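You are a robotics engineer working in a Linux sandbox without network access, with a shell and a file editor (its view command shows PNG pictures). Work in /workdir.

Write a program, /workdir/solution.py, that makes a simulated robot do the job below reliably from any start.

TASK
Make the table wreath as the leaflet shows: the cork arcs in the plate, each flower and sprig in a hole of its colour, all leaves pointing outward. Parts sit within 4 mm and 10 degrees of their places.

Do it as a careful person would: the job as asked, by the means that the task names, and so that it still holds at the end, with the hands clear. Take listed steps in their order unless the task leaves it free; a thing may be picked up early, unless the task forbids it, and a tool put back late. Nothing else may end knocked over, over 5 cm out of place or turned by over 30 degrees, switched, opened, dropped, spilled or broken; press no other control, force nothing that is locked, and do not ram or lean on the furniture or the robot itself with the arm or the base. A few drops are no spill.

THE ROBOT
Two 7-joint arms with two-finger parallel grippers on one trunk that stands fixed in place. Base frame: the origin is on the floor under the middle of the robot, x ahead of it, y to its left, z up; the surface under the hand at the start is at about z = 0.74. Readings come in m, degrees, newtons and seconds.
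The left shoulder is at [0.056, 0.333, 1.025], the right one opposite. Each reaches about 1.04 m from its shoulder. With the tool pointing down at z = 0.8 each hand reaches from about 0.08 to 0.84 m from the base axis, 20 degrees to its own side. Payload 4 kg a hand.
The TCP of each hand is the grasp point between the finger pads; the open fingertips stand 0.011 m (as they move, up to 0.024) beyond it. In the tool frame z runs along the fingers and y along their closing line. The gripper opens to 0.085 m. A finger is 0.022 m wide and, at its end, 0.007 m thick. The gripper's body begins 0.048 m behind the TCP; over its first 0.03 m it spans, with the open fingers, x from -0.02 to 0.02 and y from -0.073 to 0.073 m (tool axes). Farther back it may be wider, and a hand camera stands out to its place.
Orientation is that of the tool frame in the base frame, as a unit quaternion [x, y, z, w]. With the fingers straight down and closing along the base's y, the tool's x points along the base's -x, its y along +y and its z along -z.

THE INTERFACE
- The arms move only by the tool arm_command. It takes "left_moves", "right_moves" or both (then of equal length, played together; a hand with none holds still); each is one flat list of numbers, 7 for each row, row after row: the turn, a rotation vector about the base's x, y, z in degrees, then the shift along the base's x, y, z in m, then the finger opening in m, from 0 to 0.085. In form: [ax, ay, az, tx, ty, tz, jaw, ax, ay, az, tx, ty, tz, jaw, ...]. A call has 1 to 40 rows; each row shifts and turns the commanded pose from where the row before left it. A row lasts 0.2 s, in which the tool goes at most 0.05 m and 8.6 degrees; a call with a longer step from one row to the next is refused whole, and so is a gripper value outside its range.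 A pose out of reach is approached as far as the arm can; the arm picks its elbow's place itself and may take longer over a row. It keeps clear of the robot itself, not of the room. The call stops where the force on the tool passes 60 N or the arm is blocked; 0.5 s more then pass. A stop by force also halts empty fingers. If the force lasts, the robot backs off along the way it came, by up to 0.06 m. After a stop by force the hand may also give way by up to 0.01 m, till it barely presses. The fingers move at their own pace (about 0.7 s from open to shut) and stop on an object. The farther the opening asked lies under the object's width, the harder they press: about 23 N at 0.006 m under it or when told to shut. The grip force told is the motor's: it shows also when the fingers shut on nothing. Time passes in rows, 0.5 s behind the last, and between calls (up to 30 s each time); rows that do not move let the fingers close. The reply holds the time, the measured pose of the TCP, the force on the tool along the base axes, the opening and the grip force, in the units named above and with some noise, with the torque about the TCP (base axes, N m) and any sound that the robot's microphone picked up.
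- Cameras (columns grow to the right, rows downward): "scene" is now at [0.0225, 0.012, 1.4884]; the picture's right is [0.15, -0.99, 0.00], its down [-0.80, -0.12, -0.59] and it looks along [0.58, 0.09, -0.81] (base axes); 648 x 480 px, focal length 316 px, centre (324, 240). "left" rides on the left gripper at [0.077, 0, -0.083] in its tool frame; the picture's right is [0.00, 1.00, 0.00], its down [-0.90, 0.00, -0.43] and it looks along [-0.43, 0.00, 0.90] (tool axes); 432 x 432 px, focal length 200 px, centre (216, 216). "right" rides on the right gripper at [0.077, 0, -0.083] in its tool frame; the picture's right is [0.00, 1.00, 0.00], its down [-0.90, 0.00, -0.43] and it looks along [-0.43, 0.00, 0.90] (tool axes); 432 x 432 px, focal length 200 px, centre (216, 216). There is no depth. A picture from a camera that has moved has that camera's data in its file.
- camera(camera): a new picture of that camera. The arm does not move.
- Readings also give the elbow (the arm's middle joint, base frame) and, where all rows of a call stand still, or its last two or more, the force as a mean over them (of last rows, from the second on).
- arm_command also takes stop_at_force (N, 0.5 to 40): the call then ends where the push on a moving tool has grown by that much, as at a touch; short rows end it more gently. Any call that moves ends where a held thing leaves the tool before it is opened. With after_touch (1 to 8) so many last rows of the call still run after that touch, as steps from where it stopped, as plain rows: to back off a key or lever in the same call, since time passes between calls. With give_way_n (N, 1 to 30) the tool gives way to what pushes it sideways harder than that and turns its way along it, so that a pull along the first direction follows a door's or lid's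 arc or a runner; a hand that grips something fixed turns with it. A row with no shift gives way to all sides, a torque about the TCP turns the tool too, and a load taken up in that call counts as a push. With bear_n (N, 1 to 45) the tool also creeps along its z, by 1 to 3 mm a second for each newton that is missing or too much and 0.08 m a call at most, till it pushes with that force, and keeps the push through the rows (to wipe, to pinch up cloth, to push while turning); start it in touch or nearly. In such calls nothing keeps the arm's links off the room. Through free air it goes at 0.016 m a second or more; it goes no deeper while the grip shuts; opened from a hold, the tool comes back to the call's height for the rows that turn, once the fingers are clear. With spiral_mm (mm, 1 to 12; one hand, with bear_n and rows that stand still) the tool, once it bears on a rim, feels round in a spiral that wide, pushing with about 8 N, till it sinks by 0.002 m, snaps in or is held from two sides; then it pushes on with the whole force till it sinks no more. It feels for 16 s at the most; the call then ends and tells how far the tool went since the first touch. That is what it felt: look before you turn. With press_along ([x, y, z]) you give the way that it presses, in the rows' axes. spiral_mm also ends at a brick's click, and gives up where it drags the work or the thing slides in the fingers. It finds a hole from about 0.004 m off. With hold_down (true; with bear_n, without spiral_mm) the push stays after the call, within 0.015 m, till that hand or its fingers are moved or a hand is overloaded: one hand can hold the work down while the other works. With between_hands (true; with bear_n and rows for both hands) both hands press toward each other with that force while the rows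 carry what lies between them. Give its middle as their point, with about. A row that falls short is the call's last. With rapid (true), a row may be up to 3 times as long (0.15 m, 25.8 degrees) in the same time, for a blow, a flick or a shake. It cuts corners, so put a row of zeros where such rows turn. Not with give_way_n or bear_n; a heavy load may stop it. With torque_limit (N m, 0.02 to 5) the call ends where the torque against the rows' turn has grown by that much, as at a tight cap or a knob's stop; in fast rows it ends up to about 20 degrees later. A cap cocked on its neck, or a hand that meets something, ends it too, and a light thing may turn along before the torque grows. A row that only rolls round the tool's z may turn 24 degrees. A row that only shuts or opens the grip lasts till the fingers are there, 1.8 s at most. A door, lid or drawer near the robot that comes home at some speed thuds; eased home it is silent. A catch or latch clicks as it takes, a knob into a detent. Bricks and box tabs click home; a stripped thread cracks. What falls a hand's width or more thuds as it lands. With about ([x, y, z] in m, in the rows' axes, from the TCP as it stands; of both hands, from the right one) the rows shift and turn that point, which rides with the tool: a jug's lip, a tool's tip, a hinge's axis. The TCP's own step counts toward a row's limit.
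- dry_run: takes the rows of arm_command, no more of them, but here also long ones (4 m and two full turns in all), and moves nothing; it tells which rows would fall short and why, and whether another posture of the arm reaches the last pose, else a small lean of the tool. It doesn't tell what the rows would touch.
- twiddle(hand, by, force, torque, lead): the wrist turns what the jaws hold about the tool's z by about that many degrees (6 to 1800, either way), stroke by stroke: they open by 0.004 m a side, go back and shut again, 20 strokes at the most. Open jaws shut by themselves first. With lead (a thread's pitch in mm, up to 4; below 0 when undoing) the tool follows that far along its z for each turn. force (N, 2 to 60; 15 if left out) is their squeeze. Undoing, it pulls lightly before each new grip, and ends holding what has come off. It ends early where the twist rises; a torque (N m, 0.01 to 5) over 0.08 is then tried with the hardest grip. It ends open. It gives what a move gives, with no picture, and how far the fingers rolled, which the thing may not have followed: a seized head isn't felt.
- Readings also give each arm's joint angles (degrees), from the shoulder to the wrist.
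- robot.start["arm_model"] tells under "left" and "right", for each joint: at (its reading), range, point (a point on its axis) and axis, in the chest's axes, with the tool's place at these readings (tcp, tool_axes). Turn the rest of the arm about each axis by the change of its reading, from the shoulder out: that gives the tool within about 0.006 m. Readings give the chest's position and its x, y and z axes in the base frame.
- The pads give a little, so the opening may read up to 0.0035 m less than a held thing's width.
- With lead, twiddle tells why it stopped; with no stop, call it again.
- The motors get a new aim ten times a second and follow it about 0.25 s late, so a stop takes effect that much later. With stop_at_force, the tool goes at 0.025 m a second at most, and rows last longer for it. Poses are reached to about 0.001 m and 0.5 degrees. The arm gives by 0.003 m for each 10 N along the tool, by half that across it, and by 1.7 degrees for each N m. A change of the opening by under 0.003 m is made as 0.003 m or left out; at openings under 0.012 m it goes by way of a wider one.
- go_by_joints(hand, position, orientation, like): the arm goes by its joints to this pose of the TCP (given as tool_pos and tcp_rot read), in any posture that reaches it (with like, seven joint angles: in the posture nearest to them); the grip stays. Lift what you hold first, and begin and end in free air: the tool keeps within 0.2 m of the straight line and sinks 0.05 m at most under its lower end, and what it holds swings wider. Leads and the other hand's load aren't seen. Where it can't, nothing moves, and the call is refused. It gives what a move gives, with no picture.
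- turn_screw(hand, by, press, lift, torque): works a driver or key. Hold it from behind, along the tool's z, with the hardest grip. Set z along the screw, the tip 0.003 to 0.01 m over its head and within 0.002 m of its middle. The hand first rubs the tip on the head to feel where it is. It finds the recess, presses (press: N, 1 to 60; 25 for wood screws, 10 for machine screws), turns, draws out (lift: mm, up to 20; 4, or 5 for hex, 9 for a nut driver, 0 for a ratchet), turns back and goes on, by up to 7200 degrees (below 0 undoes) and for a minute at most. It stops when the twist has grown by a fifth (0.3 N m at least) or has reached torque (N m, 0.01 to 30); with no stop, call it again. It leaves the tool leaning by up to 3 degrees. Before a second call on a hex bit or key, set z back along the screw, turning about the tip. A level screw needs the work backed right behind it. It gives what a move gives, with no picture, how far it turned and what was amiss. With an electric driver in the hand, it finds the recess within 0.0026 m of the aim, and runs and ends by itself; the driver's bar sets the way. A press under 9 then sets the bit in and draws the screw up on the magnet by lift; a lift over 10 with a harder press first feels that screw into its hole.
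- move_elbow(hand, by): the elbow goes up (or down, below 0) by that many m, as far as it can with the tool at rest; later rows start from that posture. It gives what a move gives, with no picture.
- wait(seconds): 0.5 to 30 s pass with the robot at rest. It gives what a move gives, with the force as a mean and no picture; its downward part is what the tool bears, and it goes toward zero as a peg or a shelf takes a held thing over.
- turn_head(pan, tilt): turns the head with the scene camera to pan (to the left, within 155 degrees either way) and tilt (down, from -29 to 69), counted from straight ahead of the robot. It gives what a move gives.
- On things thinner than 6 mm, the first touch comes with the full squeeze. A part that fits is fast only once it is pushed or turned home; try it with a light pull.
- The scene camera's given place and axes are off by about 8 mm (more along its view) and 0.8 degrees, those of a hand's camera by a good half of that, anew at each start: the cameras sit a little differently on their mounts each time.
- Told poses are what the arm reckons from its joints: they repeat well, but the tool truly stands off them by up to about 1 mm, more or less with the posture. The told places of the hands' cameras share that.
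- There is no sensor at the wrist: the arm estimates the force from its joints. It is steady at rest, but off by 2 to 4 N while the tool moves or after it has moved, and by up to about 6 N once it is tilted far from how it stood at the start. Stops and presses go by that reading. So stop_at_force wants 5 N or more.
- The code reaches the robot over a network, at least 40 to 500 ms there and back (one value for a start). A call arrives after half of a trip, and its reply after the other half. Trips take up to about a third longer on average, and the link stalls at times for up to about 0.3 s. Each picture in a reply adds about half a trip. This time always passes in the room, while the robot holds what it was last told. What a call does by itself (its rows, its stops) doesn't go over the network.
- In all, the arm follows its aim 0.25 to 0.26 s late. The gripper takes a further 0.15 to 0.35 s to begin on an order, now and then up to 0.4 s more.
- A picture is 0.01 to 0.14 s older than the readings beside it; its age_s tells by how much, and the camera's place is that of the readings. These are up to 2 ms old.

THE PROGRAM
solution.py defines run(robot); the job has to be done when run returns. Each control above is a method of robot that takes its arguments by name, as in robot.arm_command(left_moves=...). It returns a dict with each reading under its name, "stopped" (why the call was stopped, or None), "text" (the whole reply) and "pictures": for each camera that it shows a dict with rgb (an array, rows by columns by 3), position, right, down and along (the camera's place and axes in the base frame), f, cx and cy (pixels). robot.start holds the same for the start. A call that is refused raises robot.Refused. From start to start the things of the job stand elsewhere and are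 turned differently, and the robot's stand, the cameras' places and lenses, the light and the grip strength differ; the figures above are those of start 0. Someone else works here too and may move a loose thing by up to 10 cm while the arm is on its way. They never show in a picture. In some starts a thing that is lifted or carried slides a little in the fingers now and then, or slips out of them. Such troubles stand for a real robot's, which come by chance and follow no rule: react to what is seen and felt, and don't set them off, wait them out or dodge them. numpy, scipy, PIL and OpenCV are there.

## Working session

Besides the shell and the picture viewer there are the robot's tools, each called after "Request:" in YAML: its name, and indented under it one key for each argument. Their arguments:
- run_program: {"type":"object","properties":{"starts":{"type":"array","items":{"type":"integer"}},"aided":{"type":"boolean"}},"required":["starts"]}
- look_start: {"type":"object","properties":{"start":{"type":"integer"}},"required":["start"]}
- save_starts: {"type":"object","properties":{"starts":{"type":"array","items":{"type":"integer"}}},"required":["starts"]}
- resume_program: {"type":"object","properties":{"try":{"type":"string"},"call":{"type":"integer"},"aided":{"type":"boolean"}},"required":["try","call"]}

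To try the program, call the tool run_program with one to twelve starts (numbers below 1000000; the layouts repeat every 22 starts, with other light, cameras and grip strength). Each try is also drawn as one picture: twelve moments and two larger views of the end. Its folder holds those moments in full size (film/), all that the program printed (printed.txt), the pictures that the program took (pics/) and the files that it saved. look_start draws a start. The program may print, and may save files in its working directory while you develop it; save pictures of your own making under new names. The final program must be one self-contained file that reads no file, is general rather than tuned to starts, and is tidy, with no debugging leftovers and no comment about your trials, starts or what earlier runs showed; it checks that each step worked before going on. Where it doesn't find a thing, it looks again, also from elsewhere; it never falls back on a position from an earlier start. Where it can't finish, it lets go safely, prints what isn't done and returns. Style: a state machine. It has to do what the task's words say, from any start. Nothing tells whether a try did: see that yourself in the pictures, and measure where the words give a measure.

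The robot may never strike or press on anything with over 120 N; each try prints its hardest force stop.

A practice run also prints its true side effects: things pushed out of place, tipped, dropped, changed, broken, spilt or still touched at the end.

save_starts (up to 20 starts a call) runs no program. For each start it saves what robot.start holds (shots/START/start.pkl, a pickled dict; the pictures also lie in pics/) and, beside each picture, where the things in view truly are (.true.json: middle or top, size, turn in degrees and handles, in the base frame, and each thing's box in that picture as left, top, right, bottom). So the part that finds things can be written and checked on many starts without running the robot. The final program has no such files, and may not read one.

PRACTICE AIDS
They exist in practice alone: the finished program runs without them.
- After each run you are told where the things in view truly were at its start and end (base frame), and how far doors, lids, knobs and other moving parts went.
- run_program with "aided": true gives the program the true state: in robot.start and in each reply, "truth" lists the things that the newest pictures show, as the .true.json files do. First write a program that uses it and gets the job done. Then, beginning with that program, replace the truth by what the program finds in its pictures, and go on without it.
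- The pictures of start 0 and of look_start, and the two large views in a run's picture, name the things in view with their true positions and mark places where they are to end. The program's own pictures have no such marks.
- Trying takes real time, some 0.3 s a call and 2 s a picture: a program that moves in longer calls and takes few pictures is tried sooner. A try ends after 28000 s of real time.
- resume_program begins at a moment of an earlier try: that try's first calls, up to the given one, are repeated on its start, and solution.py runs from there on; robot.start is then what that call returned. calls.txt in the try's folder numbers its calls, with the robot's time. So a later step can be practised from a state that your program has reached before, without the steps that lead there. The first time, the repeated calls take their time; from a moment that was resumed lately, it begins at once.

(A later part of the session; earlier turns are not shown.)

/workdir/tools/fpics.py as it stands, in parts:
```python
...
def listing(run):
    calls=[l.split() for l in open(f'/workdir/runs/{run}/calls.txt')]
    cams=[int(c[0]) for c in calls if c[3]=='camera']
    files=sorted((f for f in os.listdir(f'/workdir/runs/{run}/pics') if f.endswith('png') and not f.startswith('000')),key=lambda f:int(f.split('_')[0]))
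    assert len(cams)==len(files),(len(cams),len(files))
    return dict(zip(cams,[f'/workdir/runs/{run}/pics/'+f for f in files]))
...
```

Request:
run_program:
  starts: [199,200,201,202,204,205]
  aided: false

```text
start 199: the program ran to its end; ended at 1954 s after 857 calls; force stops 0; side effects: none; picture: runs/038_start199/film.png
truly, at the start (base frame, m): wreath plate middle [0.501, -0.011, 0.748], turned 178.0 degrees; cork arc middle [0.453, 0.208, 0.752], turned -2.0 degrees; cork arc middle [0.665, 0.17, 0.752], turned 0.0 degrees; cork arc middle [0.464, -0.218, 0.752], turned 171.0 degrees; cork arc middle [0.734, -0.228, 0.752], turned 168.0 degrees; paper rose middle [0.754, 0.263, 0.765], turned 84.0 degrees; paper buttercup middle [0.497, 0.435, 0.765], turned -52.0 degrees; paper buttercup middle [0.665, 0.241, 0.765], turned 0.0 degrees; paper rose middle [0.4, 0.304, 0.765], turned -152.0 degrees; paper buttercup middle [0.734, 0.416, 0.765], turned -71.0 degrees; paper rose middle [0.599, 0.238, 0.765], turned -11.0 degrees; paper rose middle [0.638, 0.432, 0.765], turned 134.0 degrees; paper buttercup middle [0.696, -0.048, 0.765], turned 14.0 degrees; leaf sprig middle [0.457, -0.326, 0.768], turned 90.0 degrees; leaf sprig middle [0.532, -0.446, 0.761], turned -168.0 degrees; leaf sprig middle [0.391, -0.426, 0.761], turned 72.0 degrees
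truly, at the end (base frame, m): wreath plate middle [0.5, -0.009, 0.748], turned 177.0 degrees; cork arc middle [0.437, -0.066, 0.76], turned 133.0 degrees; cork arc middle [0.443, 0.055, 0.76], turned 42.0 degrees; cork arc middle [0.556, -0.072, 0.76], turned -138.0 degrees; cork arc middle [0.563, 0.049, 0.76], turned -47.0 degrees; paper rose middle [0.419, -0.057, 0.778], turned 5.0 degrees; paper buttercup middle [0.408, 0.016, 0.778], turned -93.0 degrees; paper buttercup middle [0.522, 0.083, 0.778], turned 75.0 degrees; paper rose middle [0.452, 0.073, 0.778], turned 65.0 degrees; paper buttercup middle [0.477, -0.099, 0.778], turned -120.0 degrees; paper rose middle [0.581, 0.041, 0.778], turned 13.0 degrees; paper rose middle [0.547, -0.089, 0.778], turned -10.0 degrees; paper buttercup middle [0.59, -0.031, 0.778], turned 95.0 degrees; leaf sprig middle [0.426, -0.108, 0.775], turned -128.0 degrees; leaf sprig middle [0.401, 0.066, 0.775], turned 144.0 degrees; leaf sprig middle [0.573, 0.091, 0.775], turned 54.0 degrees
plant: the sprig has slid in the fingers
The wreath is made.

start 200: the program ran to its end; ended at 7040 s after 2274 calls; force stops 0; side effects: wr sprig holder was pushed out of place; picture: runs/038_start200/film.png
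truly, at the start (base frame, m): wreath plate middle [0.521, 0.067, 0.748], turned -94.0 degrees; cork arc middle [0.407, 0.275, 0.752], turned -9.0 degrees; cork arc middle [0.615, 0.27, 0.752], turned 0.0 degrees; cork arc middle [0.415, -0.128, 0.752], turned 177.0 degrees; cork arc middle [0.617, -0.116, 0.752], turned 179.0 degrees; paper rose middle [0.505, 0.522, 0.765], turned 1.0 degrees; paper buttercup middle [0.56, 0.337, 0.765], turned 96.0 degrees; paper buttercup middle [0.588, 0.553, 0.765], turned 43.0 degrees; paper rose middle [0.701, 0.196, 0.765], turned -98.0 degrees; paper buttercup middle [0.341, 0.428, 0.765], turned -19.0 degrees; paper rose middle [0.348, 0.118, 0.765], turned -99.0 degrees; paper rose middle [0.679, 0.548, 0.765], turned -113.0 degrees; paper buttercup middle [0.388, 0.535, 0.765], turned 9.0 degrees; leaf sprig middle [0.407, -0.226, 0.768], turned 90.0 degrees; leaf sprig middle [0.43, -0.359, 0.761], turned -155.0 degrees; leaf sprig middle [0.776, -0.282, 0.761], turned -138.0 degrees
truly, at the end (base frame, m): wreath plate middle [0.521, 0.067, 0.748], turned -94.0 degrees; cork arc middle [0.465, 0.131, 0.76], turned 41.0 degrees; cork arc middle [0.585, 0.122, 0.76], turned -49.0 degrees; cork arc middle [0.457, 0.011, 0.76], turned 131.0 degrees; cork arc middle [0.496, -0.084, 0.752], turned 175.0 degrees; paper rose middle [0.474, 0.148, 0.778], turned -178.0 degrees; paper buttercup middle [0.545, 0.157, 0.778], turned 168.0 degrees; paper buttercup middle [0.497, -0.025, 0.778], turned 24.0 degrees; paper rose middle [0.576, -0.022, 0.766], turned 23.0 degrees; paper buttercup middle [0.43, 0.091, 0.778], turned -87.0 degrees; paper rose middle [0.602, 0.113, 0.778], turned -75.0 degrees; paper rose middle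 [0.44, 0.02, 0.778], turned 156.0 degrees; paper buttercup middle [0.597, 0.021, 0.766], turned -39.0 degrees; leaf sprig middle [0.447, -0.032, 0.775], turned -126.0 degrees; leaf sprig middle [0.423, 0.142, 0.775], turned 143.0 degrees; leaf sprig middle [0.596, 0.164, 0.775], turned 52.0 degrees
inspect: the held sprig does not show clearly
fetch_part: the sprig is not where it was
fetch_part: the sprig is not where it was
fetch_part: no loose sprig is known
fetch_part: no loose sprig is known
fetch_part: the sprig is not where it was
fetch_part: no loose sprig is known
fetch_part: no loose sprig is known
fetch_part: no loose sprig is known
fetch_part: the sprig is not where it was
fetch_part: no loose sprig is known
fetch_part: the fingers did not get round the crown
fetch_part: the sprig is not where it was
fetch_part: no loose sprig is known
trying another way: the left arm found no way
inspect: the thing has left the fingers
plant: the plate was not where it had been
check_planted: the rose does not stand in its hole
fetch_part: no loose rose is known
fetch_part: no loose rose is known
fetch_part: no loose rose is known
fetch_part: the rose does not lie as it seemed to
fetch_part: the rose does not lie as it seemed to
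fetch_part: the rose does not lie as it seemed to
fetch_part: the rose does not lie as it seemed to
fetch_part: the rose does not lie as it seemed to
fetch_part: the rose does not lie as it seemed to
fetch_part: the rose does not lie as it seemed to
fetch_part: the rose does not lie as it seemed to
fetch_part: the rose is not where it was
fetch_part: no loose rose is known
fetch_part: no loose rose is known
fetch_part: the rose is not where it was
fetch_part: no loose rose is known
fetch_part: the fingers did not get round the stem
fetch_part: the buttercup does not lie as it seemed to
fetch_part: no loose buttercup is known
fetch_part: no loose buttercup is known
fetch_part: no loose buttercup is known
fetch_part: no loose buttercup is known
fetch_part: no loose buttercup is known
fetch_part: no loose buttercup is known
Not done: 2 sprig(s) not in place, 1 rose(s) not in place, 1 buttercup(s) not in place

start 201: the program ran to its end; ended at 1846 s after 846 calls; force stops 0; side effects: none; picture: runs/038_start201/film.png
truly, at the start (base frame, m): wreath plate middle [0.533, -0.09, 0.748], turned 177.0 degrees; cork arc middle [0.383, 0.102, 0.752], turned -6.0 degrees; cork arc middle [0.587, 0.126, 0.752], turned 4.0 degrees; cork arc middle [0.375, -0.27, 0.752], turned -180.0 degrees; cork arc middle [0.565, -0.27, 0.752], turned -180.0 degrees; paper rose middle [0.339, 0.376, 0.765], turned 158.0 degrees; paper buttercup middle [0.289, 0.201, 0.765], turned -36.0 degrees; paper buttercup middle [0.658, 0.293, 0.765], turned 133.0 degrees; paper rose middle [0.417, 0.378, 0.765], turned 127.0 degrees; paper buttercup middle [0.677, 0.223, 0.765], turned -132.0 degrees; paper rose middle [0.536, 0.388, 0.765], turned 84.0 degrees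; paper rose middle [0.752, 0.224, 0.765], turned 81.0 degrees; paper buttercup middle [0.59, 0.185, 0.753], turned 61.0 degrees; leaf sprig middle [0.288, -0.357, 0.761], turned -86.0 degrees; leaf sprig middle [0.382, -0.471, 0.768], turned -91.0 degrees; leaf sprig middle [0.263, -0.466, 0.745], turned 162.0 degrees
truly, at the end (base frame, m): wreath plate middle [0.533, -0.091, 0.748], turned 177.0 degrees; cork arc middle [0.595, -0.034, 0.76], turned -47.0 degrees; cork arc middle [0.471, -0.15, 0.76], turned 133.0 degrees; cork arc middle [0.475, -0.029, 0.76], turned 42.0 degrees; cork arc middle [0.592, -0.153, 0.76], turned -137.0 degrees; paper rose middle [0.583, -0.172, 0.778], turned 141.0 degrees; paper buttercup middle [0.626, -0.113, 0.778], turned -92.0 degrees; paper buttercup middle [0.511, -0.183, 0.778], turned 167.0 degrees; paper rose middle [0.453, -0.141, 0.778], turned 71.0 degrees; paper buttercup middle [0.555, -0.001, 0.778], turned -62.0 degrees; paper rose middle [0.484, -0.011, 0.778], turned -65.0 degrees; paper rose middle [0.613, -0.043, 0.778], turned 82.0 degrees; paper buttercup middle [0.441, -0.069, 0.778], turned 51.0 degrees; leaf sprig middle [0.512, 0.03, 0.775], turned 102.0 degrees; leaf sprig middle [0.634, -0.164, 0.775], turned -36.0 degrees; leaf sprig middle [0.654, -0.072, 0.775], turned 9.0 degrees
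The wreath is made.

start 202: the program ran to its end; ended at 1912 s after 855 calls; force stops 0; side effects: none; picture: runs/038_start202/film.png
truly, at the start (base frame, m): wreath plate middle [0.473, -0.032, 0.748], turned 1.0 degrees; cork arc middle [0.428, 0.142, 0.752], turned 0.0 degrees; cork arc middle [0.692, 0.174, 0.752], turned -3.0 degrees; cork arc middle [0.403, -0.222, 0.752], turned 176.0 degrees; cork arc middle [0.604, -0.216, 0.752], turned -173.0 degrees; paper rose middle [0.408, 0.356, 0.771], turned 90.0 degrees; paper buttercup middle [0.346, 0.428, 0.765], turned 138.0 degrees; paper buttercup middle [0.781, 0.419, 0.765], turned 169.0 degrees; paper rose middle [0.436, 0.433, 0.765], turned 20.0 degrees; paper buttercup middle [0.556, 0.165, 0.765], turned -37.0 degrees; paper rose middle [0.346, 0.3, 0.765], turned 174.0 degrees; paper rose middle [0.595, 0.426, 0.765], turned 109.0 degrees; paper buttercup middle [0.8, 0.287, 0.765], turned 44.0 degrees; leaf sprig middle [0.329, -0.331, 0.761], turned -63.0 degrees; leaf sprig middle [0.34, -0.467, 0.761], turned -73.0 degrees; leaf sprig middle [0.516, -0.31, 0.753], turned 17.0 degrees
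truly, at the end (base frame, m): wreath plate middle [0.473, -0.032, 0.748], turned 1.0 degrees; cork arc middle [0.532, 0.03, 0.76], turned -45.0 degrees; cork arc middle [0.411, 0.027, 0.76], turned 46.0 degrees; cork arc middle [0.413, -0.093, 0.76], turned 135.0 degrees; cork arc middle [0.534, -0.092, 0.76], turned -134.0 degrees; paper rose middle [0.55, 0.022, 0.778], turned 52.0 degrees; paper buttercup middle [0.455, -0.124, 0.778], turned -50.0 degrees; paper buttercup middle [0.565, -0.049, 0.778], turned 52.0 degrees; paper rose middle [0.394, -0.086, 0.778], turned -68.0 degrees; paper buttercup middle [0.49, 0.062, 0.778], turned -12.0 degrees; paper rose middle [0.418, 0.046, 0.778], turned 88.0 degrees; paper rose middle [0.526, -0.11, 0.778], turned -35.0 degrees; paper buttercup middle [0.379, -0.015, 0.778], turned -12.0 degrees; leaf sprig middle [0.498, -0.153, 0.775], turned -78.0 degrees; leaf sprig middle [0.593, -0.005, 0.775], turned 14.0 degrees; leaf sprig middle [0.445, 0.089, 0.775], turned 103.0 degrees
The wreath is made.

start 204: the program ran to its end; ended at 1930 s after 866 calls; force stops 0; side effects: none; picture: runs/038_start204/film.png
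truly, at the start (base frame, m): wreath plate middle [0.492, 0.082, 0.748], turned -90.0 degrees; cork arc middle [0.376, 0.26, 0.752], turned 3.0 degrees; cork arc middle [0.565, 0.27, 0.752], turned 0.0 degrees; cork arc middle [0.364, -0.111, 0.752], turned 165.0 degrees; cork arc middle [0.578, -0.109, 0.752], turned 179.0 degrees; paper rose middle [0.281, 0.498, 0.765], turned -115.0 degrees; paper buttercup middle [0.592, 0.341, 0.765], turned 93.0 degrees; paper buttercup middle [0.619, 0.52, 0.765], turned -85.0 degrees; paper rose middle [0.452, 0.343, 0.765], turned -150.0 degrees; paper buttercup middle [0.509, 0.518, 0.765], turned 165.0 degrees; paper rose middle [0.283, 0.412, 0.765], turned -44.0 degrees; paper rose middle [0.69, 0.41, 0.765], turned 59.0 degrees; paper buttercup middle [0.367, 0.528, 0.765], turned -82.0 degrees; leaf sprig middle [0.528, -0.398, 0.761], turned -9.0 degrees; leaf sprig middle [0.33, -0.353, 0.761], turned -146.0 degrees; leaf sprig middle [0.34, -0.204, 0.761], turned -129.0 degrees
truly, at the end (base frame, m): wreath plate middle [0.492, 0.082, 0.748], turned -90.0 degrees; cork arc middle [0.433, 0.143, 0.76], turned 45.0 degrees; cork arc middle [0.554, 0.141, 0.76], turned -46.0 degrees; cork arc middle [0.432, 0.023, 0.76], turned 135.0 degrees; cork arc middle [0.552, 0.021, 0.76], turned -136.0 degrees; paper rose middle [0.544, 0.003, 0.778], turned 123.0 degrees; paper buttercup middle [0.513, 0.174, 0.778], turned 163.0 degrees; paper buttercup middle [0.401, 0.101, 0.778], turned 160.0 degrees; paper rose middle [0.572, 0.133, 0.778], turned -122.0 degrees; paper buttercup middle [0.585, 0.062, 0.778], turned 105.0 degrees; paper rose middle [0.414, 0.031, 0.778], turned -72.0 degrees; paper rose middle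 [0.441, 0.161, 0.778], turned 10.0 degrees; paper buttercup middle [0.474, -0.01, 0.778], turned -125.0 degrees; leaf sprig middle [0.372, 0.058, 0.775], turned -167.0 degrees; leaf sprig middle [0.614, 0.105, 0.775], turned 11.0 degrees; leaf sprig middle [0.468, 0.203, 0.775], turned 104.0 degrees
fetch_arc: the fingers did not get round the arc
The wreath is made.

start 205: the program ran to its end; ended at 2130 s after 904 calls; force stops 0; side effects: none; picture: runs/038_start205/film.png
truly, at the start (base frame, m): wreath plate middle [0.555, 0.127, 0.748], turned -88.0 degrees; cork arc middle [0.425, 0.32, 0.752], turned 0.0 degrees; cork arc middle [0.617, 0.327, 0.752], turned -167.0 degrees; cork arc middle [0.402, -0.072, 0.752], turned 178.0 degrees; cork arc middle [0.627, -0.055, 0.752], turned -178.0 degrees; paper rose middle [0.349, 0.55, 0.765], turned -156.0 degrees; paper buttercup middle [0.384, 0.231, 0.765], turned 68.0 degrees; paper buttercup middle [0.355, 0.398, 0.765], turned -21.0 degrees; paper rose middle [0.414, 0.588, 0.765], turned 176.0 degrees; paper buttercup middle [0.501, 0.548, 0.765], turned -3.0 degrees; paper rose middle [0.621, 0.588, 0.765], turned 138.0 degrees; paper rose middle [0.707, 0.51, 0.765], turned 163.0 degrees; paper buttercup middle [0.81, 0.4, 0.765], turned 82.0 degrees; leaf sprig middle [0.321, -0.32, 0.761], turned -86.0 degrees; leaf sprig middle [0.766, -0.206, 0.761], turned -105.0 degrees; leaf sprig middle [0.482, -0.176, 0.768], turned 90.0 degrees
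truly, at the end (base frame, m): wreath plate middle [0.555, 0.127, 0.748], turned -88.0 degrees; cork arc middle [0.614, 0.189, 0.76], turned -43.0 degrees; cork arc middle [0.618, 0.069, 0.76], turned -133.0 degrees; cork arc middle [0.493, 0.184, 0.76], turned 48.0 degrees; cork arc middle [0.498, 0.063, 0.76], turned 137.0 degrees; paper rose middle [0.48, 0.07, 0.778], turned 116.0 degrees; paper buttercup middle [0.571, 0.22, 0.778], turned 122.0 degrees; paper buttercup middle [0.649, 0.112, 0.778], turned -131.0 degrees; paper rose middle [0.611, 0.051, 0.778], turned 4.0 degrees; paper buttercup middle [0.542, 0.033, 0.778], turned 85.0 degrees; paper rose middle [0.501, 0.202, 0.778], turned 55.0 degrees; paper rose middle [0.633, 0.182, 0.778], turned 79.0 degrees; paper buttercup middle [0.463, 0.14, 0.778], turned -41.0 degrees; leaf sprig middle [0.436, 0.096, 0.775], turned -163.0 degrees; leaf sprig middle [0.676, 0.156, 0.775], turned 14.0 degrees; leaf sprig middle [0.621, 0.232, 0.775], turned 59.0 degrees
fetch_arc: the fingers did not get round the arc
plant: the sprig has slid in the fingers
plant: the buttercup has slid in the fingers
The wreath is made.
```

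View /workdir/runs/038_start200/film.png

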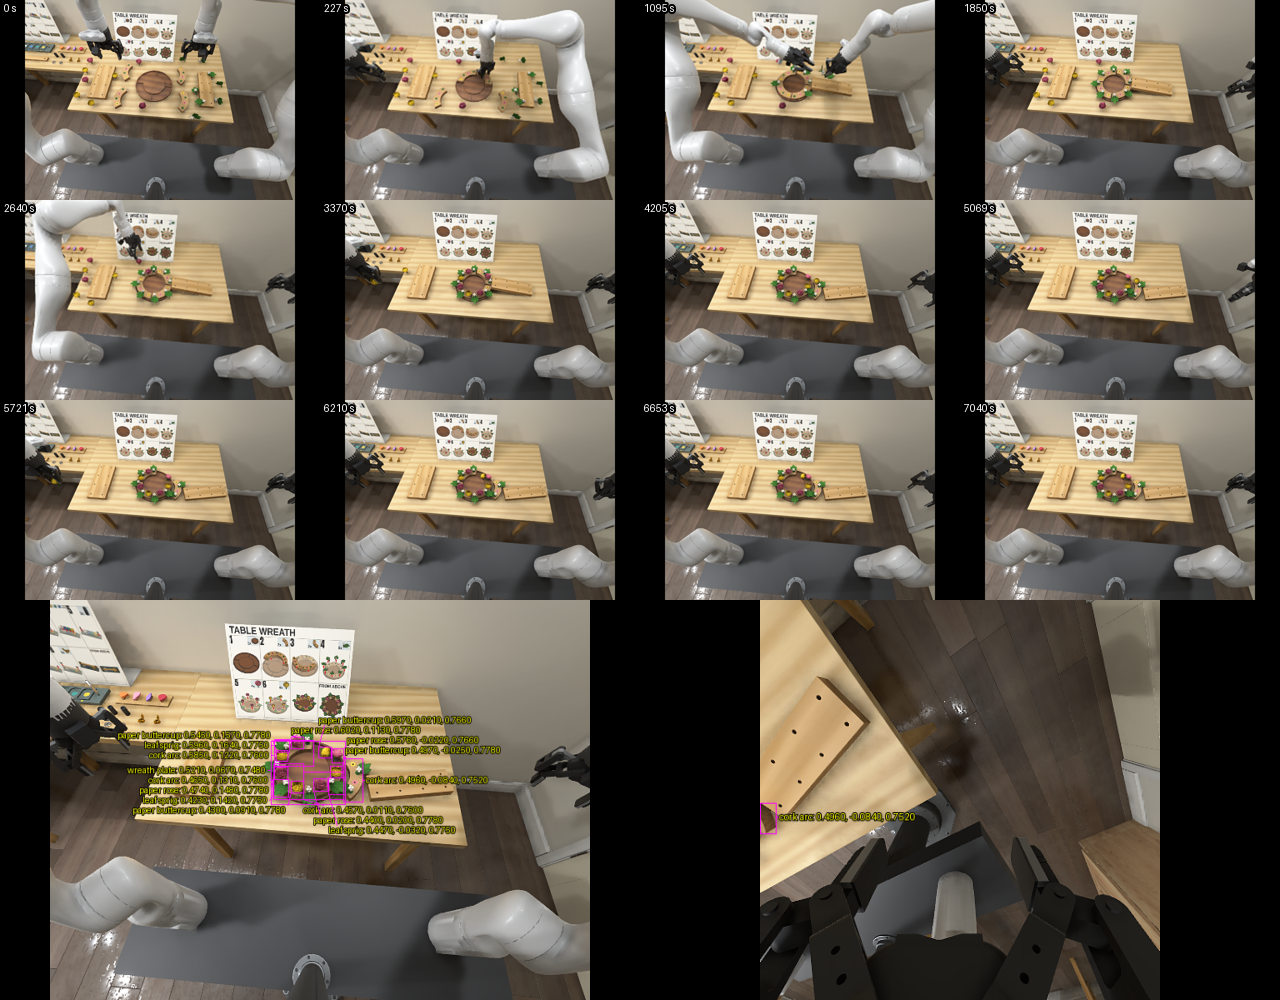

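```bash
cd /workdir; python3 - <<'E'
import sys; sys.path.insert(0,'tools')
from fpics import listing
M=listing('038_start200'); print([n for n in sorted(M) if 'scene' in M[n]]); print([(n,M[n].split('_')[-1][0]) for n in sorted(M) if 130<n<520])
E
```

```text
[3, 428, 586, 618, 655, 686, 717, 756, 807, 913, 1171, 1252, 1325, 1354, 1379, 1411, 1442, 1473, 1598, 1630, 1669, 1731, 1780, 1877, 1914, 1991, 2032, 2064, 2096, 2128, 2159, 2191, 2222]
[(141, 'l'), (143, 'l'), (145, 'l'), (147, 'l'), (149, 'l'), (152, 'l'), (156, 'r'), (158, 'r'), (160, 'r'), (162, 'r'), (165, 'r'), (167, 'r'), (169, 'r'), (172, 'r'), (182, 'l'), (184, 'l'), (186, 'l'), (187, 'r'), (190, 'r'), (196, 'r'), (200, 'r'), (203, 'r'), (205, 'r'), (210, 'l'), (221, 'r'), (222, 'l'), (235, 'l'), (237, 'l'), (239, 'l'), (240, 'r'), (243, 'r'), (247, 'r'), (251, 'r'), (253, 'r'), (255, 'r'), (258, 'r'), (266, 'l'), (268, 'l'), (270, 'l'), (271, 'r'), (274, 'r'), (277, 'r'), (281, 'r'), (283, 'r'), (285, 'r'), (288, 'r'), (300, 'l'), (301, 'r'), (311, 'r'), (313, 'r'), (315, 'r'), (316, 'l'), (319, 'l'), (325, 'l'), (329, 'l'), (332, 'r'), (334, 'r'), (337, 'r'), (345, 'l'), (347, 'l'), (349, 'l'), (350, 'r'), (353, 'l'), (355, 'l'), (357, 'l'), (358, 'r'), (361, 'r'), (367, 'r'), (371, 'r'), (373, 'r'), (375, 'r'), (378, 'r'), (381, 'r'), (384, 'r'), (393, 'l'), (394, 'r'), (404, 'r'), (406, 'r'), (408, 'r'), (409, 'l'), (412, 'l'), (416, 'l'), (420, 'l'), (423, 'r'), (426, 'r'), (428, 's'), (430, 'l'), (432, 'l'), (434, 'l'), (436, 'l'), (438, 'l'), (440, 'l'), (442, 'l'), (446, 'r'), (448, 'r'), (450, 'r'), (452, 'r'), (454, 'r'), (456, 'r'), (458, 'r'), (460, 'r'), (463, 'r'), (466, 'r'), (479, 'l'), (480, 'r'), (491, 'r'), (493, 'r'), (495, 'r'), (496, 'l'), (499, 'l'), (505, 'l'), (509, 'l'), (512, 'r'),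 (515, 'r'), (518, 'r')]
```

```bash
cd /workdir && python3 tools/fpics.py 038_start200 320 172 182 210 221 258 266 288 300 334 337 345 347 349 350 353 357 358 361 373 384
```

```text
(no output)
```

View /workdir/tmp/a.png

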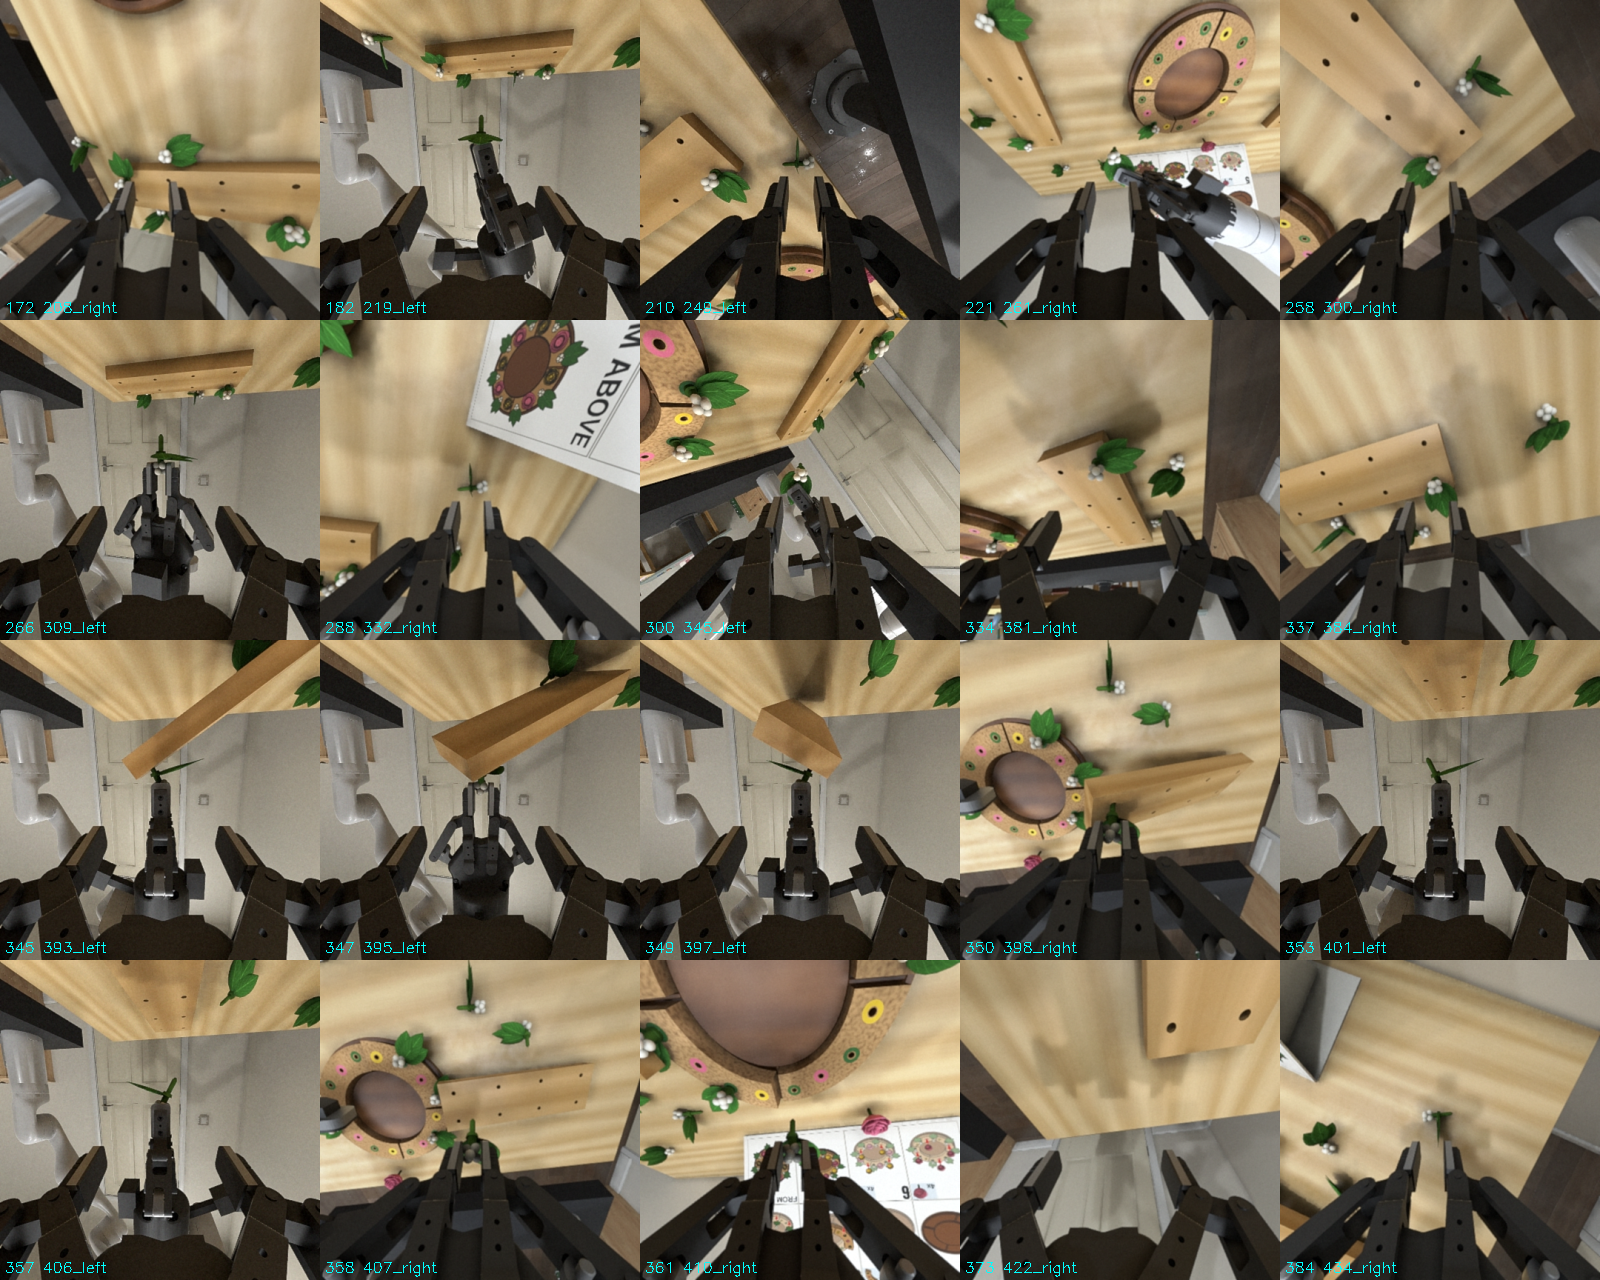

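```bash
cd /workdir && sed -n 335,346p runs/038_start200/calls.txt | tr '\n' '|'; echo; cat runs/038_start200/pics/384_right.json; echo; sed -n 1,75p src/f_parts.py | cut -c1-200; sed -n 141,198p src/f_world.py; sed -n 176,226p src/h_plan.py
cat > solution.py <<'E'
import numpy as np
def run(robot):
    r=robot.start
    def show(tag,r): print(tag,r['right_tool_pos'],r['right_tcp_rot'],'F',r['right_wrist_force'],'T',r['right_wrist_torque'],'open',r['right_opening'],r['right_grasp_force'])
    show('start',r)
    robot.camera(camera='right')
    for k in range(7):
        r=robot.arm_command(right_moves=[0,0,0,0,0,0.005,0.0]+[0,0,0,0,0,0,0.0]*2); show(k,r)
        p=robot.camera(camera='right')
        print([ (t['name'],t['centre'],t.get('tilt')) for t in p.get('truth',[]) if 'sprig' in t['name'] or 'holder' in t['name']])
E
```

```text
335 914.9 s arm_command|336 920.8 s go_by_joints|337 921.3 s camera|338 923.1 s arm_command|339 925.5 s arm_command|340 926.8 s arm_command|341 929.0 s arm_command|342 931.0 s arm_command|343 936.7 s go_by_joints|344 941.2 s go_by_joints|345 941.8 s camera|346 947.7 s go_by_joints|
{"position": [0.6597, -0.2414, 0.946], "right": [0.9602, -0.2716, -0.0647], "down": [-0.2328, -0.9068, 0.3515], "along": [-0.1542, -0.3225, -0.934], "f": 199.6, "cx": 216.0, "cy": 216.0, "age_s": 0.037}

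# ---------------------------------------------------------------- sprigs, roses and buttercups

def circle_of_balls(count, radius, z, size, phase=0.0):
    return [(*(radius * heading(phase + 360.0 * k / count))[:2], z, size) for k in range(count)]


def stem_balls(collar):
    return ([(0, 0, 1.5, 1.6)] + [(0, 0, z, 2.9) for z in np.arange(3.4, collar, 2.0)]
            + circle_of_balls(8, 4.1, collar + 2, 2.0))


def leaf_balls():
    half = np.array([(3, 0), (3.5, 7), (7, 13.5), (13, 19), (20, 22), (27, 22.5), (35, 21), (42, 18.5), (39, 10.5),
                     (47, 6.5), (55.5, 0)], float)
    outline = np.concatenate([half, half[-2::-1] * (1, -1)])
    sheet = np.zeros((60 * 4, 50 * 4), np.uint8)
    cv2.fillPoly(sheet, [np.round((outline + (0, 25))[:, ::-1] * 4).astype(np.int32)], 1)
    depth = cv2.distanceTransform(sheet, cv2.DIST_L2, 5) / 4
    rim = max(cv2.findContours((depth > 1.1).astype(np.uint8), cv2.RETR_LIST, cv2.CHAIN_APPROX_NONE)[0], key=len)
    inner = [(x, y) for x in range(22, 240, 18) for y in range(10, 200, 18) if depth[x, y] > 3.5]
    places = np.concatenate([rim[::8, 0, ::-1], inner]) / 4 - (0, 25)
    return [(x, y, 22 + 0.137 * (x - 5), 1.3) for x, y in places]


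def head_balls(profile):
    return [ball for radius, z, size in profile
            for ball in circle_of_balls(max(1, int(7.5 * radius / size)), radius, z, size, 7.0 * z)]


class Kind:
    """A kind of part: a green stem with a coloured crown, made up of balls (x, y, z, radius)."""

    def __init__(self, name, hole, colour, green, crown, middle, width):
        self.name, self.hole, self.colour = name, hole, colour
        self.balls = np.array(green + crown) * MM
        self.green = np.arange(len(self.balls)) < len(green)
        self.leafy = self.balls[:, 0].max() > 0.03
        self.middle, self.width, self.height = middle * MM * Z, width * MM, self.balls[:, 2:].sum(1).max()
        self.pinched = {"crown": [self.middle], "stem": [2 * MM * Z, 14 * MM * Z],
                        "leaf": MM * np.array([(15, 0, 23.4), (40, -15, 26.8), (40, 15, 26.8)])}
        self.on_leaf = self.green & (self.balls[:, 3] < 1.4 * MM)
        areas = [(self.green & ~self.on_leaf, 200 if self.leafy else 350), (self.on_leaf, 1700), (~self.green, 400)]
        self.areas = sum(area * group / max(group.sum(), 1) for group, area in areas)


SPRIG = Kind("sprig", "green", "white", stem_balls(18.5) + [(0, 0, z, 3.9) for z in (24.5, 27, 29.5)] + leaf_balls(),
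             circle_of_balls(3, 5.2, 42.6, 4.4, 180) + circle_of_balls(3, 5.2, 35.3, 4.4), 39.0, 17.8)
ROSE = Kind("rose", "pink", "pink", stem_balls(19.5),
            head_balls([(0, 35, 12), (7, 30, 6.5), (12.5, 36, 6.5), (15, 41, 4.3), (7, 43, 4.5)]), 38.0, 39.2)
BUTTERCUP = Kind("buttercup", "yellow", "yellow", stem_balls(19.5),
                 head_balls([(0, 35, 12), (7, 30, 6.5), (11.3, 35.5, 6.5), (10, 41.5, 4.8)]), 36.5, 36.3)
KINDS = (SPRIG, ROSE, BUTTERCUP)
LEAF_MIDDLE = MM * np.array([25, 0, 24.7])


class Part(namedtuple("Part", "kind pose")):
    @property
    def middle(self):
        return apply(self.pose, self.kind.middle)

    @property
    def balls(self):
        return moved_balls(self.pose, self.kind.balls)

    @property
    def centre(self):
        return self.balls[:, :3].mean(0)
    tilt = property(lambda self: angle_between(self.pose[:3, 2], Z))  # DEV


def solid(mask):
    """The mask without its cracks and small holes."""
    mask = cv2.morphologyEx(mask.astype(np.uint8), cv2.MORPH_CLOSE, np.ones((3, 3), np.uint8))
    _, labels, stats, _ = cv2.connectedComponentsWithStats(1 - mask, connectivity=4)
        """Notes where the views show the colour of a kind though no known part lies there."""
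        grid = level_grid(np.arange(*SEARCH_X, 4 * MM), self.plate[1, 3] + np.arange(-0.55, 0.55, 4 * MM), TABLE + 0.02)
        unexplained = length((grid - self.plate[:3, 3])[..., :2]) > PLATE_RADIUS + 0.04
        for part in self.loose_parts:
            unexplained &= length((grid - part.centre)[..., :2]) > 0.04
        self.leads = []
        for kind in KINDS:
            images = [cv2.GaussianBlur(np.float32(view.scores[kind.hole] > 0), (0, 0), 4) for view in views]
            mean, count = mosaic(views, images, grid)
            score = mean * (count >= 2) * unexplained
            while score.max() > 0.47:
                place = grid.reshape(-1, 3)[score.argmax()]
                print("  lead", kind.name, place.round(3), score.max().round(2))  # DEV
                self.leads.append(Part(kind, pose(place - kind.middle)))
                score[length(grid - place) < 0.05] = 0

    def draw_relief(self):
        """Maps the heights of the hard things, millimetre by millimetre."""
        origin = np.array([SEARCH_X[0], SEARCH_Y[0]])
        self.relief = np.full(np.round(np.diff([SEARCH_X, SEARCH_Y])[:, 0] / MM).astype(int), TABLE, np.float32)
        bend = heading(np.linspace(-ARC_HALF_ANGLE, ARC_HALF_ANGLE, 16))
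        strips = np.stack([ARC_OUTER * bend[:-1], ARC_OUTER * bend[1:], ARC_INNER * bend[1:], ARC_INNER * bend[:-1]], 1)
        shapes = [(apply(self.plate, PLATE_RADIUS * heading(np.arange(0, 360, 6.0))), PLATE_TOP)]
        shapes += [(apply(rack.pose, np.append(rack.half, 0) * CORNERS[[0, 2, 6, 4]]), RACK_TOP) for rack in self.racks]
        shapes += [(strip, strip[:, 2].max()) for T in [*self.loose_arcs, *self.seated_arcs.values()]
                   for strip in apply(T, strips)]
        for outline, top in sorted(shapes, key=lambda shape: shape[1]):
            cv2.fillPoly(self.relief, [np.round((outline[:, :2] - origin) / MM)[:, ::-1].astype(np.int32)], float(top))
        self.sure_relief = cv2.erode(self.relief, np.ones((9, 9), np.uint8))

    def height(self, points, sure=False):
        """The height of what is hard under the points; where it has to be `sure`, edges are not counted."""
        cells = np.round((points[..., :2] - (SEARCH_X[0], SEARCH_Y[0])) / MM).astype(int)
        cells = np.clip(cells, 0, np.array(self.relief.shape) - 1)
        return (self.sure_relief if sure else self.relief)[cells[..., 0], cells[..., 1]]

    def footing(self, poses, points, balls):
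        """For parts with their balls at these points: how far they are sunk in, and how far they are afloat."""
        bottoms = points[..., 2] - balls[:, 3]
        in_hole = (poses[..., 2, 2:3] > 0.9) & (balls[:, 2] < HOLE_DEPTH + MM)
        sunk = (np.where(in_hole, TABLE, self.height(points, sure=True)) - bottoms).max(-1)
        afloat = (bottoms - self.height(points)).min(-1)
        return np.maximum(sunk - 3 * MM, 0), np.maximum(afloat - 6 * MM, 0)

    def hides(self, points, eye):
        """Whether a hard thing stands between the points and the eye."""
        rays = (eye - points) / (eye - points)[..., 2:]
        hidden = np.zeros(points.shape[:-1], bool)
        for z in (TABLE + 0.012, TABLE + 0.023, CORK_TOP - MM):
            hidden |= (points[..., 2] < z) & (self.height(points + rays * (z - points[..., 2:])) > z)
        return hidden

    def obstacles(self, near, but=None):
        """Balls for all that stands near a place, but for one part or arc."""
        span = np.sinh(np.linspace(-2, 2, 91)) * 0.042
        tops = level_grid(near[0] + span, near[1] + span, 0.0).reshape(-1, 3)
        tops[:, 2] = self.height(tops)
        if any(arc is but for arc in self.loose_arcs):
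    def planting_table(self, hand, kind, hole):
        """For each grasp, the cost of planting with it in that hole."""
        key = (hand.name, hole, *np.round(self.bench.mouth(hole) / 0.02))
        if key not in self.tables:
            grasps, costs = GRASPS[kind], np.full(len(GRASPS[kind]), np.inf)
            usable = [k for k, grasp in enumerate(grasps) if grasp.family == "crown" and abs(grasp.lean) <= 45]
            targets = [self.bench.seat(hole) @ grasps[k].tool for k in usable]
            costs[usable] = self.planting_costs(hand, kind, hole, targets)
            if not kind.leafy:
                leans = np.array([grasps[k].lean for k in usable])
                costs[usable] = [costs[usable][leans == lean].min() for lean in leans]
            self.tables[key] = costs + [grasp.cost for grasp in grasps]
        return self.tables[key]

    def courtesy(self, hand, kind):
        """For each free hole, a cost that leaves to the other hand those that it reaches well."""
        holes = self.bench.free_holes(kind)
        others = np.array([min(self.planting_table(hand.other, kind, hole).min(), 5.0) for hole in holes])
        return dict(zip(holes, 0.6 * (others.max() - others)))

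    def prospects(self, hand, kind):
        """For each grasp, the cost of getting from there to a planted part, with handovers where needed."""
        direct = {one: np.min([self.planting_table(one, kind, hole) + cost
                               for hole, cost in self.courtesy(one, kind).items()], 0) for one in self.hands}
        back_again = 2 * HANDOVER_COST + direct[hand].min()
        across = HANDOVER_COST + direct[hand.other].min()
        return np.array([min(cost, back_again + 1, across + 2 * HANDOVER_COST) if grasp.family == "crown"
                         else min(across, back_again) + grasp.cost for grasp, cost in zip(GRASPS[kind], direct[hand])])

    def part_move(self, part, least):
        """The way to take a loose part: as squarely as the things next to it allow."""
        grasps, obstacles = GRASPS[part.kind], self.bench.obstacles(part.middle, but=part)
        lowest, best = np.inf, None
        for penalty, spin, by in LEEWAY:
            if lowest < penalty + 2 * HANDOVER_COST:
                break
            thing = shifted(part.pose, by) @ pose(axes=turn(Z, spin))
            access = np.inf if spin and part.kind.leafy else self.access(thing, grasps, obstacles, least) + penalty
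            if np.min(access) < lowest:
                cost, move = self.choose(thing, grasps, access, lambda hand: self.prospects(hand, part.kind))
                if cost < lowest:
                    lowest, best = cost, move
                    told = (access[[g is move.grasp for g in grasps]].round(1), spin, (by / MM).round())  # DEV
        if best is None:
            raise Setback(f"no way to take the {part.kind.name}")
        print("  pick", best.hand.name, best.grasp.family, best.grasp.lean, round(lowest, 1), "access", *told, best.posture.round())  # DEV
        return best._replace(grasp=best.grasp._replace(tool=inverse(part.pose) @ best.target))

    def adjusting_move(self, hole):
        """The way to take a planted part by its crown, so as to set it right."""
        part = self.bench.planted[hole]
```

Request:
resume_program:
  try: "038_start200"
  call: 341
  aided: true

```text
start 200: the program ran to its end; ended at 946 s after 15 calls; force stops 0; side effects: wr sprig holder was pushed out of place; wr sprig is still touched; picture: runs/039_start200/film.png
truly, at the start (base frame, m): wreath plate middle [0.521, 0.067, 0.748], turned -94.0 degrees; cork arc middle [0.407, 0.275, 0.752], turned -9.0 degrees; cork arc middle [0.615, 0.27, 0.752], turned 0.0 degrees; cork arc middle [0.415, -0.128, 0.752], turned 177.0 degrees; cork arc middle [0.617, -0.116, 0.752], turned 179.0 degrees; paper rose middle [0.505, 0.522, 0.765], turned 1.0 degrees; paper buttercup middle [0.56, 0.337, 0.765], turned 96.0 degrees; paper buttercup middle [0.588, 0.553, 0.765], turned 43.0 degrees; paper rose middle [0.701, 0.196, 0.765], turned -98.0 degrees; paper buttercup middle [0.341, 0.428, 0.765], turned -19.0 degrees; paper rose middle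 [0.348, 0.118, 0.765], turned -99.0 degrees; paper rose middle [0.679, 0.548, 0.765], turned -113.0 degrees; paper buttercup middle [0.388, 0.535, 0.765], turned 9.0 degrees; leaf sprig middle [0.407, -0.226, 0.768], turned 90.0 degrees; leaf sprig middle [0.43, -0.359, 0.761], turned -155.0 degrees; leaf sprig middle [0.776, -0.282, 0.761], turned -138.0 degrees
truly, at the end (base frame, m): wreath plate middle [0.521, 0.067, 0.748], turned -94.0 degrees; cork arc middle [0.464, 0.131, 0.76], turned 41.0 degrees; cork arc middle [0.584, 0.123, 0.76], turned -49.0 degrees; cork arc middle [0.456, 0.011, 0.76], turned 131.0 degrees; cork arc middle [0.577, 0.004, 0.76], turned -139.0 degrees; paper rose middle [0.505, 0.522, 0.765], turned 1.0 degrees; paper buttercup middle [0.56, 0.337, 0.765], turned 96.0 degrees; paper buttercup middle [0.588, 0.553, 0.765], turned 43.0 degrees; paper rose middle [0.701, 0.196, 0.765], turned -98.0 degrees; paper buttercup middle [0.341, 0.428, 0.765], turned -19.0 degrees; paper rose middle [0.348, 0.118, 0.765], turned -99.0 degrees; paper rose middle [0.679, 0.548, 0.765], turned -113.0 degrees; paper buttercup middle [0.388, 0.535, 0.765], turned 9.0 degrees; leaf sprig middle [0.446, -0.03, 0.776], turned -128.0 degrees; leaf sprig middle [0.43, -0.359, 0.761], turned -155.0 degrees; leaf sprig middle [0.776, -0.282, 0.761], turned -138.0 degrees
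start [0.6353, -0.3028, 0.8035] [0.798, 0.601, 0.001, -0.044] F [-0.3, 1.1, 0.5] T [-0.19, 0.06, 0.17] open 0.0177 42.5
0 [0.6349, -0.3022, 0.8072] [0.798, 0.601, 0.001, -0.044] F [0.3, 0.7, -2.8] T [-0.22, -0.14, -0.01] open 0.0177 43.4
[('leaf sprig', [0.446, -0.03, 0.776], 1), ('leaf sprig', [0.43, -0.359, 0.761], 78), ('leaf sprig', [0.776, -0.282, 0.761], 78)]
1 [0.6346, -0.3023, 0.8128] [0.798, 0.601, 0.002, -0.043] F [-0.3, 1.1, -3.0] T [-0.16, -0.16, -0.09] open 0.0177 42.2
[('leaf sprig', [0.446, -0.03, 0.776], 1), ('leaf sprig', [0.43, -0.359, 0.761], 78), ('leaf sprig', [0.776, -0.282, 0.761], 78)]
2 [0.635, -0.3026, 0.8175] [0.798, 0.601, 0.002, -0.042] F [0.3, 0.8, -2.7] T [-0.2, -0.26, -0.02] open 0.0177 43.0
[('leaf sprig', [0.446, -0.03, 0.776], 1), ('leaf sprig', [0.43, -0.359, 0.761], 78), ('leaf sprig', [0.776, -0.282, 0.761], 78)]
3 [0.6352, -0.3026, 0.8223] [0.798, 0.601, 0.002, -0.042] F [-0.7, 0.5, -2.7] T [-0.21, -0.25, -0.11] open 0.0177 42.9
[('leaf sprig', [0.446, -0.03, 0.776], 1), ('leaf sprig', [0.43, -0.359, 0.761], 78), ('leaf sprig', [0.776, -0.282, 0.761], 78)]
4 [0.6352, -0.3025, 0.8279] [0.798, 0.601, 0.002, -0.042] F [-0.5, 0.5, -2.6] T [-0.21, -0.3, -0.05] open 0.0177 42.8
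[('leaf sprig', [0.446, -0.03, 0.776], 1), ('leaf sprig', [0.43, -0.359, 0.761], 78), ('leaf sprig', [0.776, -0.282, 0.761], 78)]
5 [0.6354, -0.3028, 0.833] [0.798, 0.601, -0.001, -0.046] F [-0.1, 0.5, -3.3] T [-0.13, -0.22, -0.02] open 0.0177 43.0
[('leaf sprig', [0.446, -0.03, 0.776], 1), ('leaf sprig', [0.43, -0.359, 0.761], 78), ('leaf sprig', [0.776, -0.282, 0.761], 78)]
6 [0.6359, -0.3029, 0.8378] [0.798, 0.601, 0.0, -0.046] F [0.5, 0.6, -3.6] T [-0.1, -0.17, -0.05] open 0.0177 42.6
[('leaf sprig', [0.446, -0.03, 0.776], 1), ('leaf sprig', [0.43, -0.359, 0.761], 78), ('leaf sprig', [0.776, -0.282, 0.761], 78)]
```

```bash
cd /workdir; ls runs | tail -2; sed -n 412,436p src/f_parts.py; sed -n 20,62p src/c_vision.py
```

```text
038_start205
039_start200
    if fit.missed > 0.22 or fit.seen < 0.15 or max(missed) > 0.42:
        raise Setback(f"the held {kind.name} does not show clearly")
    return fit.pose


def picture_shift(before, after, part):
    """How far a held part, given as it is in the later view, is seen to have moved between two views of its hand."""
    pixels, depths = after.project(part.balls[:, :3])
    mask = np.zeros_like(after.blocked)
    cv2.fillConvexPoly(mask, cv2.convexHull(pixels.astype(np.int32)), 1)
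    coloured = (before.scores[part.kind.colour] > 0) | (before.scores[part.kind.hole] > 0)
    shown = (mask > 0) & (before.blocked == 0) & coloured
    rows, columns = np.nonzero(shown & (after.blocked == 0))
    if len(rows) < max(60, shown.sum() / 4):
        print("  shift hidden", shown.sum(), len(rows))  # DEV
        return np.inf if shown.sum() < 60 else 0.0
    old, new = (np.log(view.rgb + 15) for view in (before, after))
    old, new = (image - cv2.GaussianBlur(image, (0, 0), 5) for image in (old, new))
    shifts = np.array(list(itertools.product(range(-9, 10), repeat=2)))
    patch = unit(old[rows, columns].ravel())
    match = np.array([patch @ unit(new[(rows + down) % len(new), (columns + right) % new.shape[1]].ravel())
                      for down, right in shifts])
    print("  shift", shifts[match.argmax()], match.max().round(2), match[len(match) // 2].round(2))  # DEV
    return length(shifts[match.argmax()]) * depths.mean() / after.f if match.max() > 0.3 else np.inf


class View:
    """A picture with the pose of its camera (x to the right, y down, z along the view)."""

    def __init__(self, camera, picture, gain):
        self.camera, self.f = camera, picture["f"]
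        self.centre = np.array([picture["cx"], picture["cy"]]) - 0.5
        axes = Rotation.from_matrix(np.stack([picture["right"], picture["down"], picture["along"]], 1))
        self.pose = self.told = pose(picture["position"], axes.as_matrix())
        self.joints = None
        self.rgb = picture["rgb"].astype(np.float32) * np.float32(gain)
        self.blocked = np.zeros(self.rgb.shape[:2], np.uint8)
        self.scores = colour_scores(cv2.GaussianBlur(self.rgb, (0, 0), 0.6))

    @property
    def eye(self):
        return self.pose[:3, 3]

    def project(self, points):
        """Pixels and depths of points."""
        local = (np.asarray(points) - self.eye) @ self.pose[:3, :3]
        depth = np.maximum(local[..., 2], MM)
        return self.centre + self.f * local[..., :2] / depth[..., None], depth

    def on_level(self, pixels, z):
        """Where the rays through pixels meet the height z."""
        flat = (np.asarray(pixels, float) - self.centre) / self.f
        rays = np.concatenate([flat, np.ones_like(flat[..., :1])], -1) @ self.pose[:3, :3].T
        return self.eye + rays * (z - self.eye[2]) / np.minimum(rays[..., 2:], -1e-3)

    def sample(self, image, points, outside=0.0):
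        return sample(image, self.project(points)[0], outside)

    def sees(self, points):
        return self.sample(self.blocked, points, outside=1) == 0

    def block(self, points):
        """Marks the outline of these points as hidden."""
        pixels, depth = self.project(points)
        if depth.max() > 5 * MM:
            cv2.fillConvexPoly(self.blocked, cv2.convexHull(np.clip(pixels, -2e4, 2e4).astype(np.int32)), 1)
```

```bash
cd /workdir && cat > tools/mpics.py <<'E'
"""mpics.py RUN size [x0 y0 side]: all pictures of a (resumed) run, cropped"""
import sys, glob, os, cv2, numpy as np
fs=sorted(glob.glob(f'/workdir/runs/{sys.argv[1]}/pics/*.png'),key=lambda p:int(os.path.basename(p).split('_')[0])); size=int(sys.argv[2]); ims=[]
for f in fs:
    im=cv2.imread(f)
    if sys.argv[3:]: x,y,s=map(int,sys.argv[3:6]); im=im[y:y+s,x:x+s]
    im=cv2.resize(im,(size,size),interpolation=cv2.INTER_CUBIC); cv2.putText(im,os.path.basename(f)[:-4],(4,size-8),0,0.5,(255,255,0),1); ims.append(im)
W=min(len(ims),1600//size); ims+=[np.zeros_like(ims[0])]*(-len(ims)%W)
cv2.imwrite('/workdir/tmp/a.png',np.vstack([np.hstack(ims[i:i+W]) for i in range(0,len(ims),W)]))
E
ls runs/039_start200/pics | wc -l; python3 tools/mpics.py 039_start200 400
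```

```text
16
```

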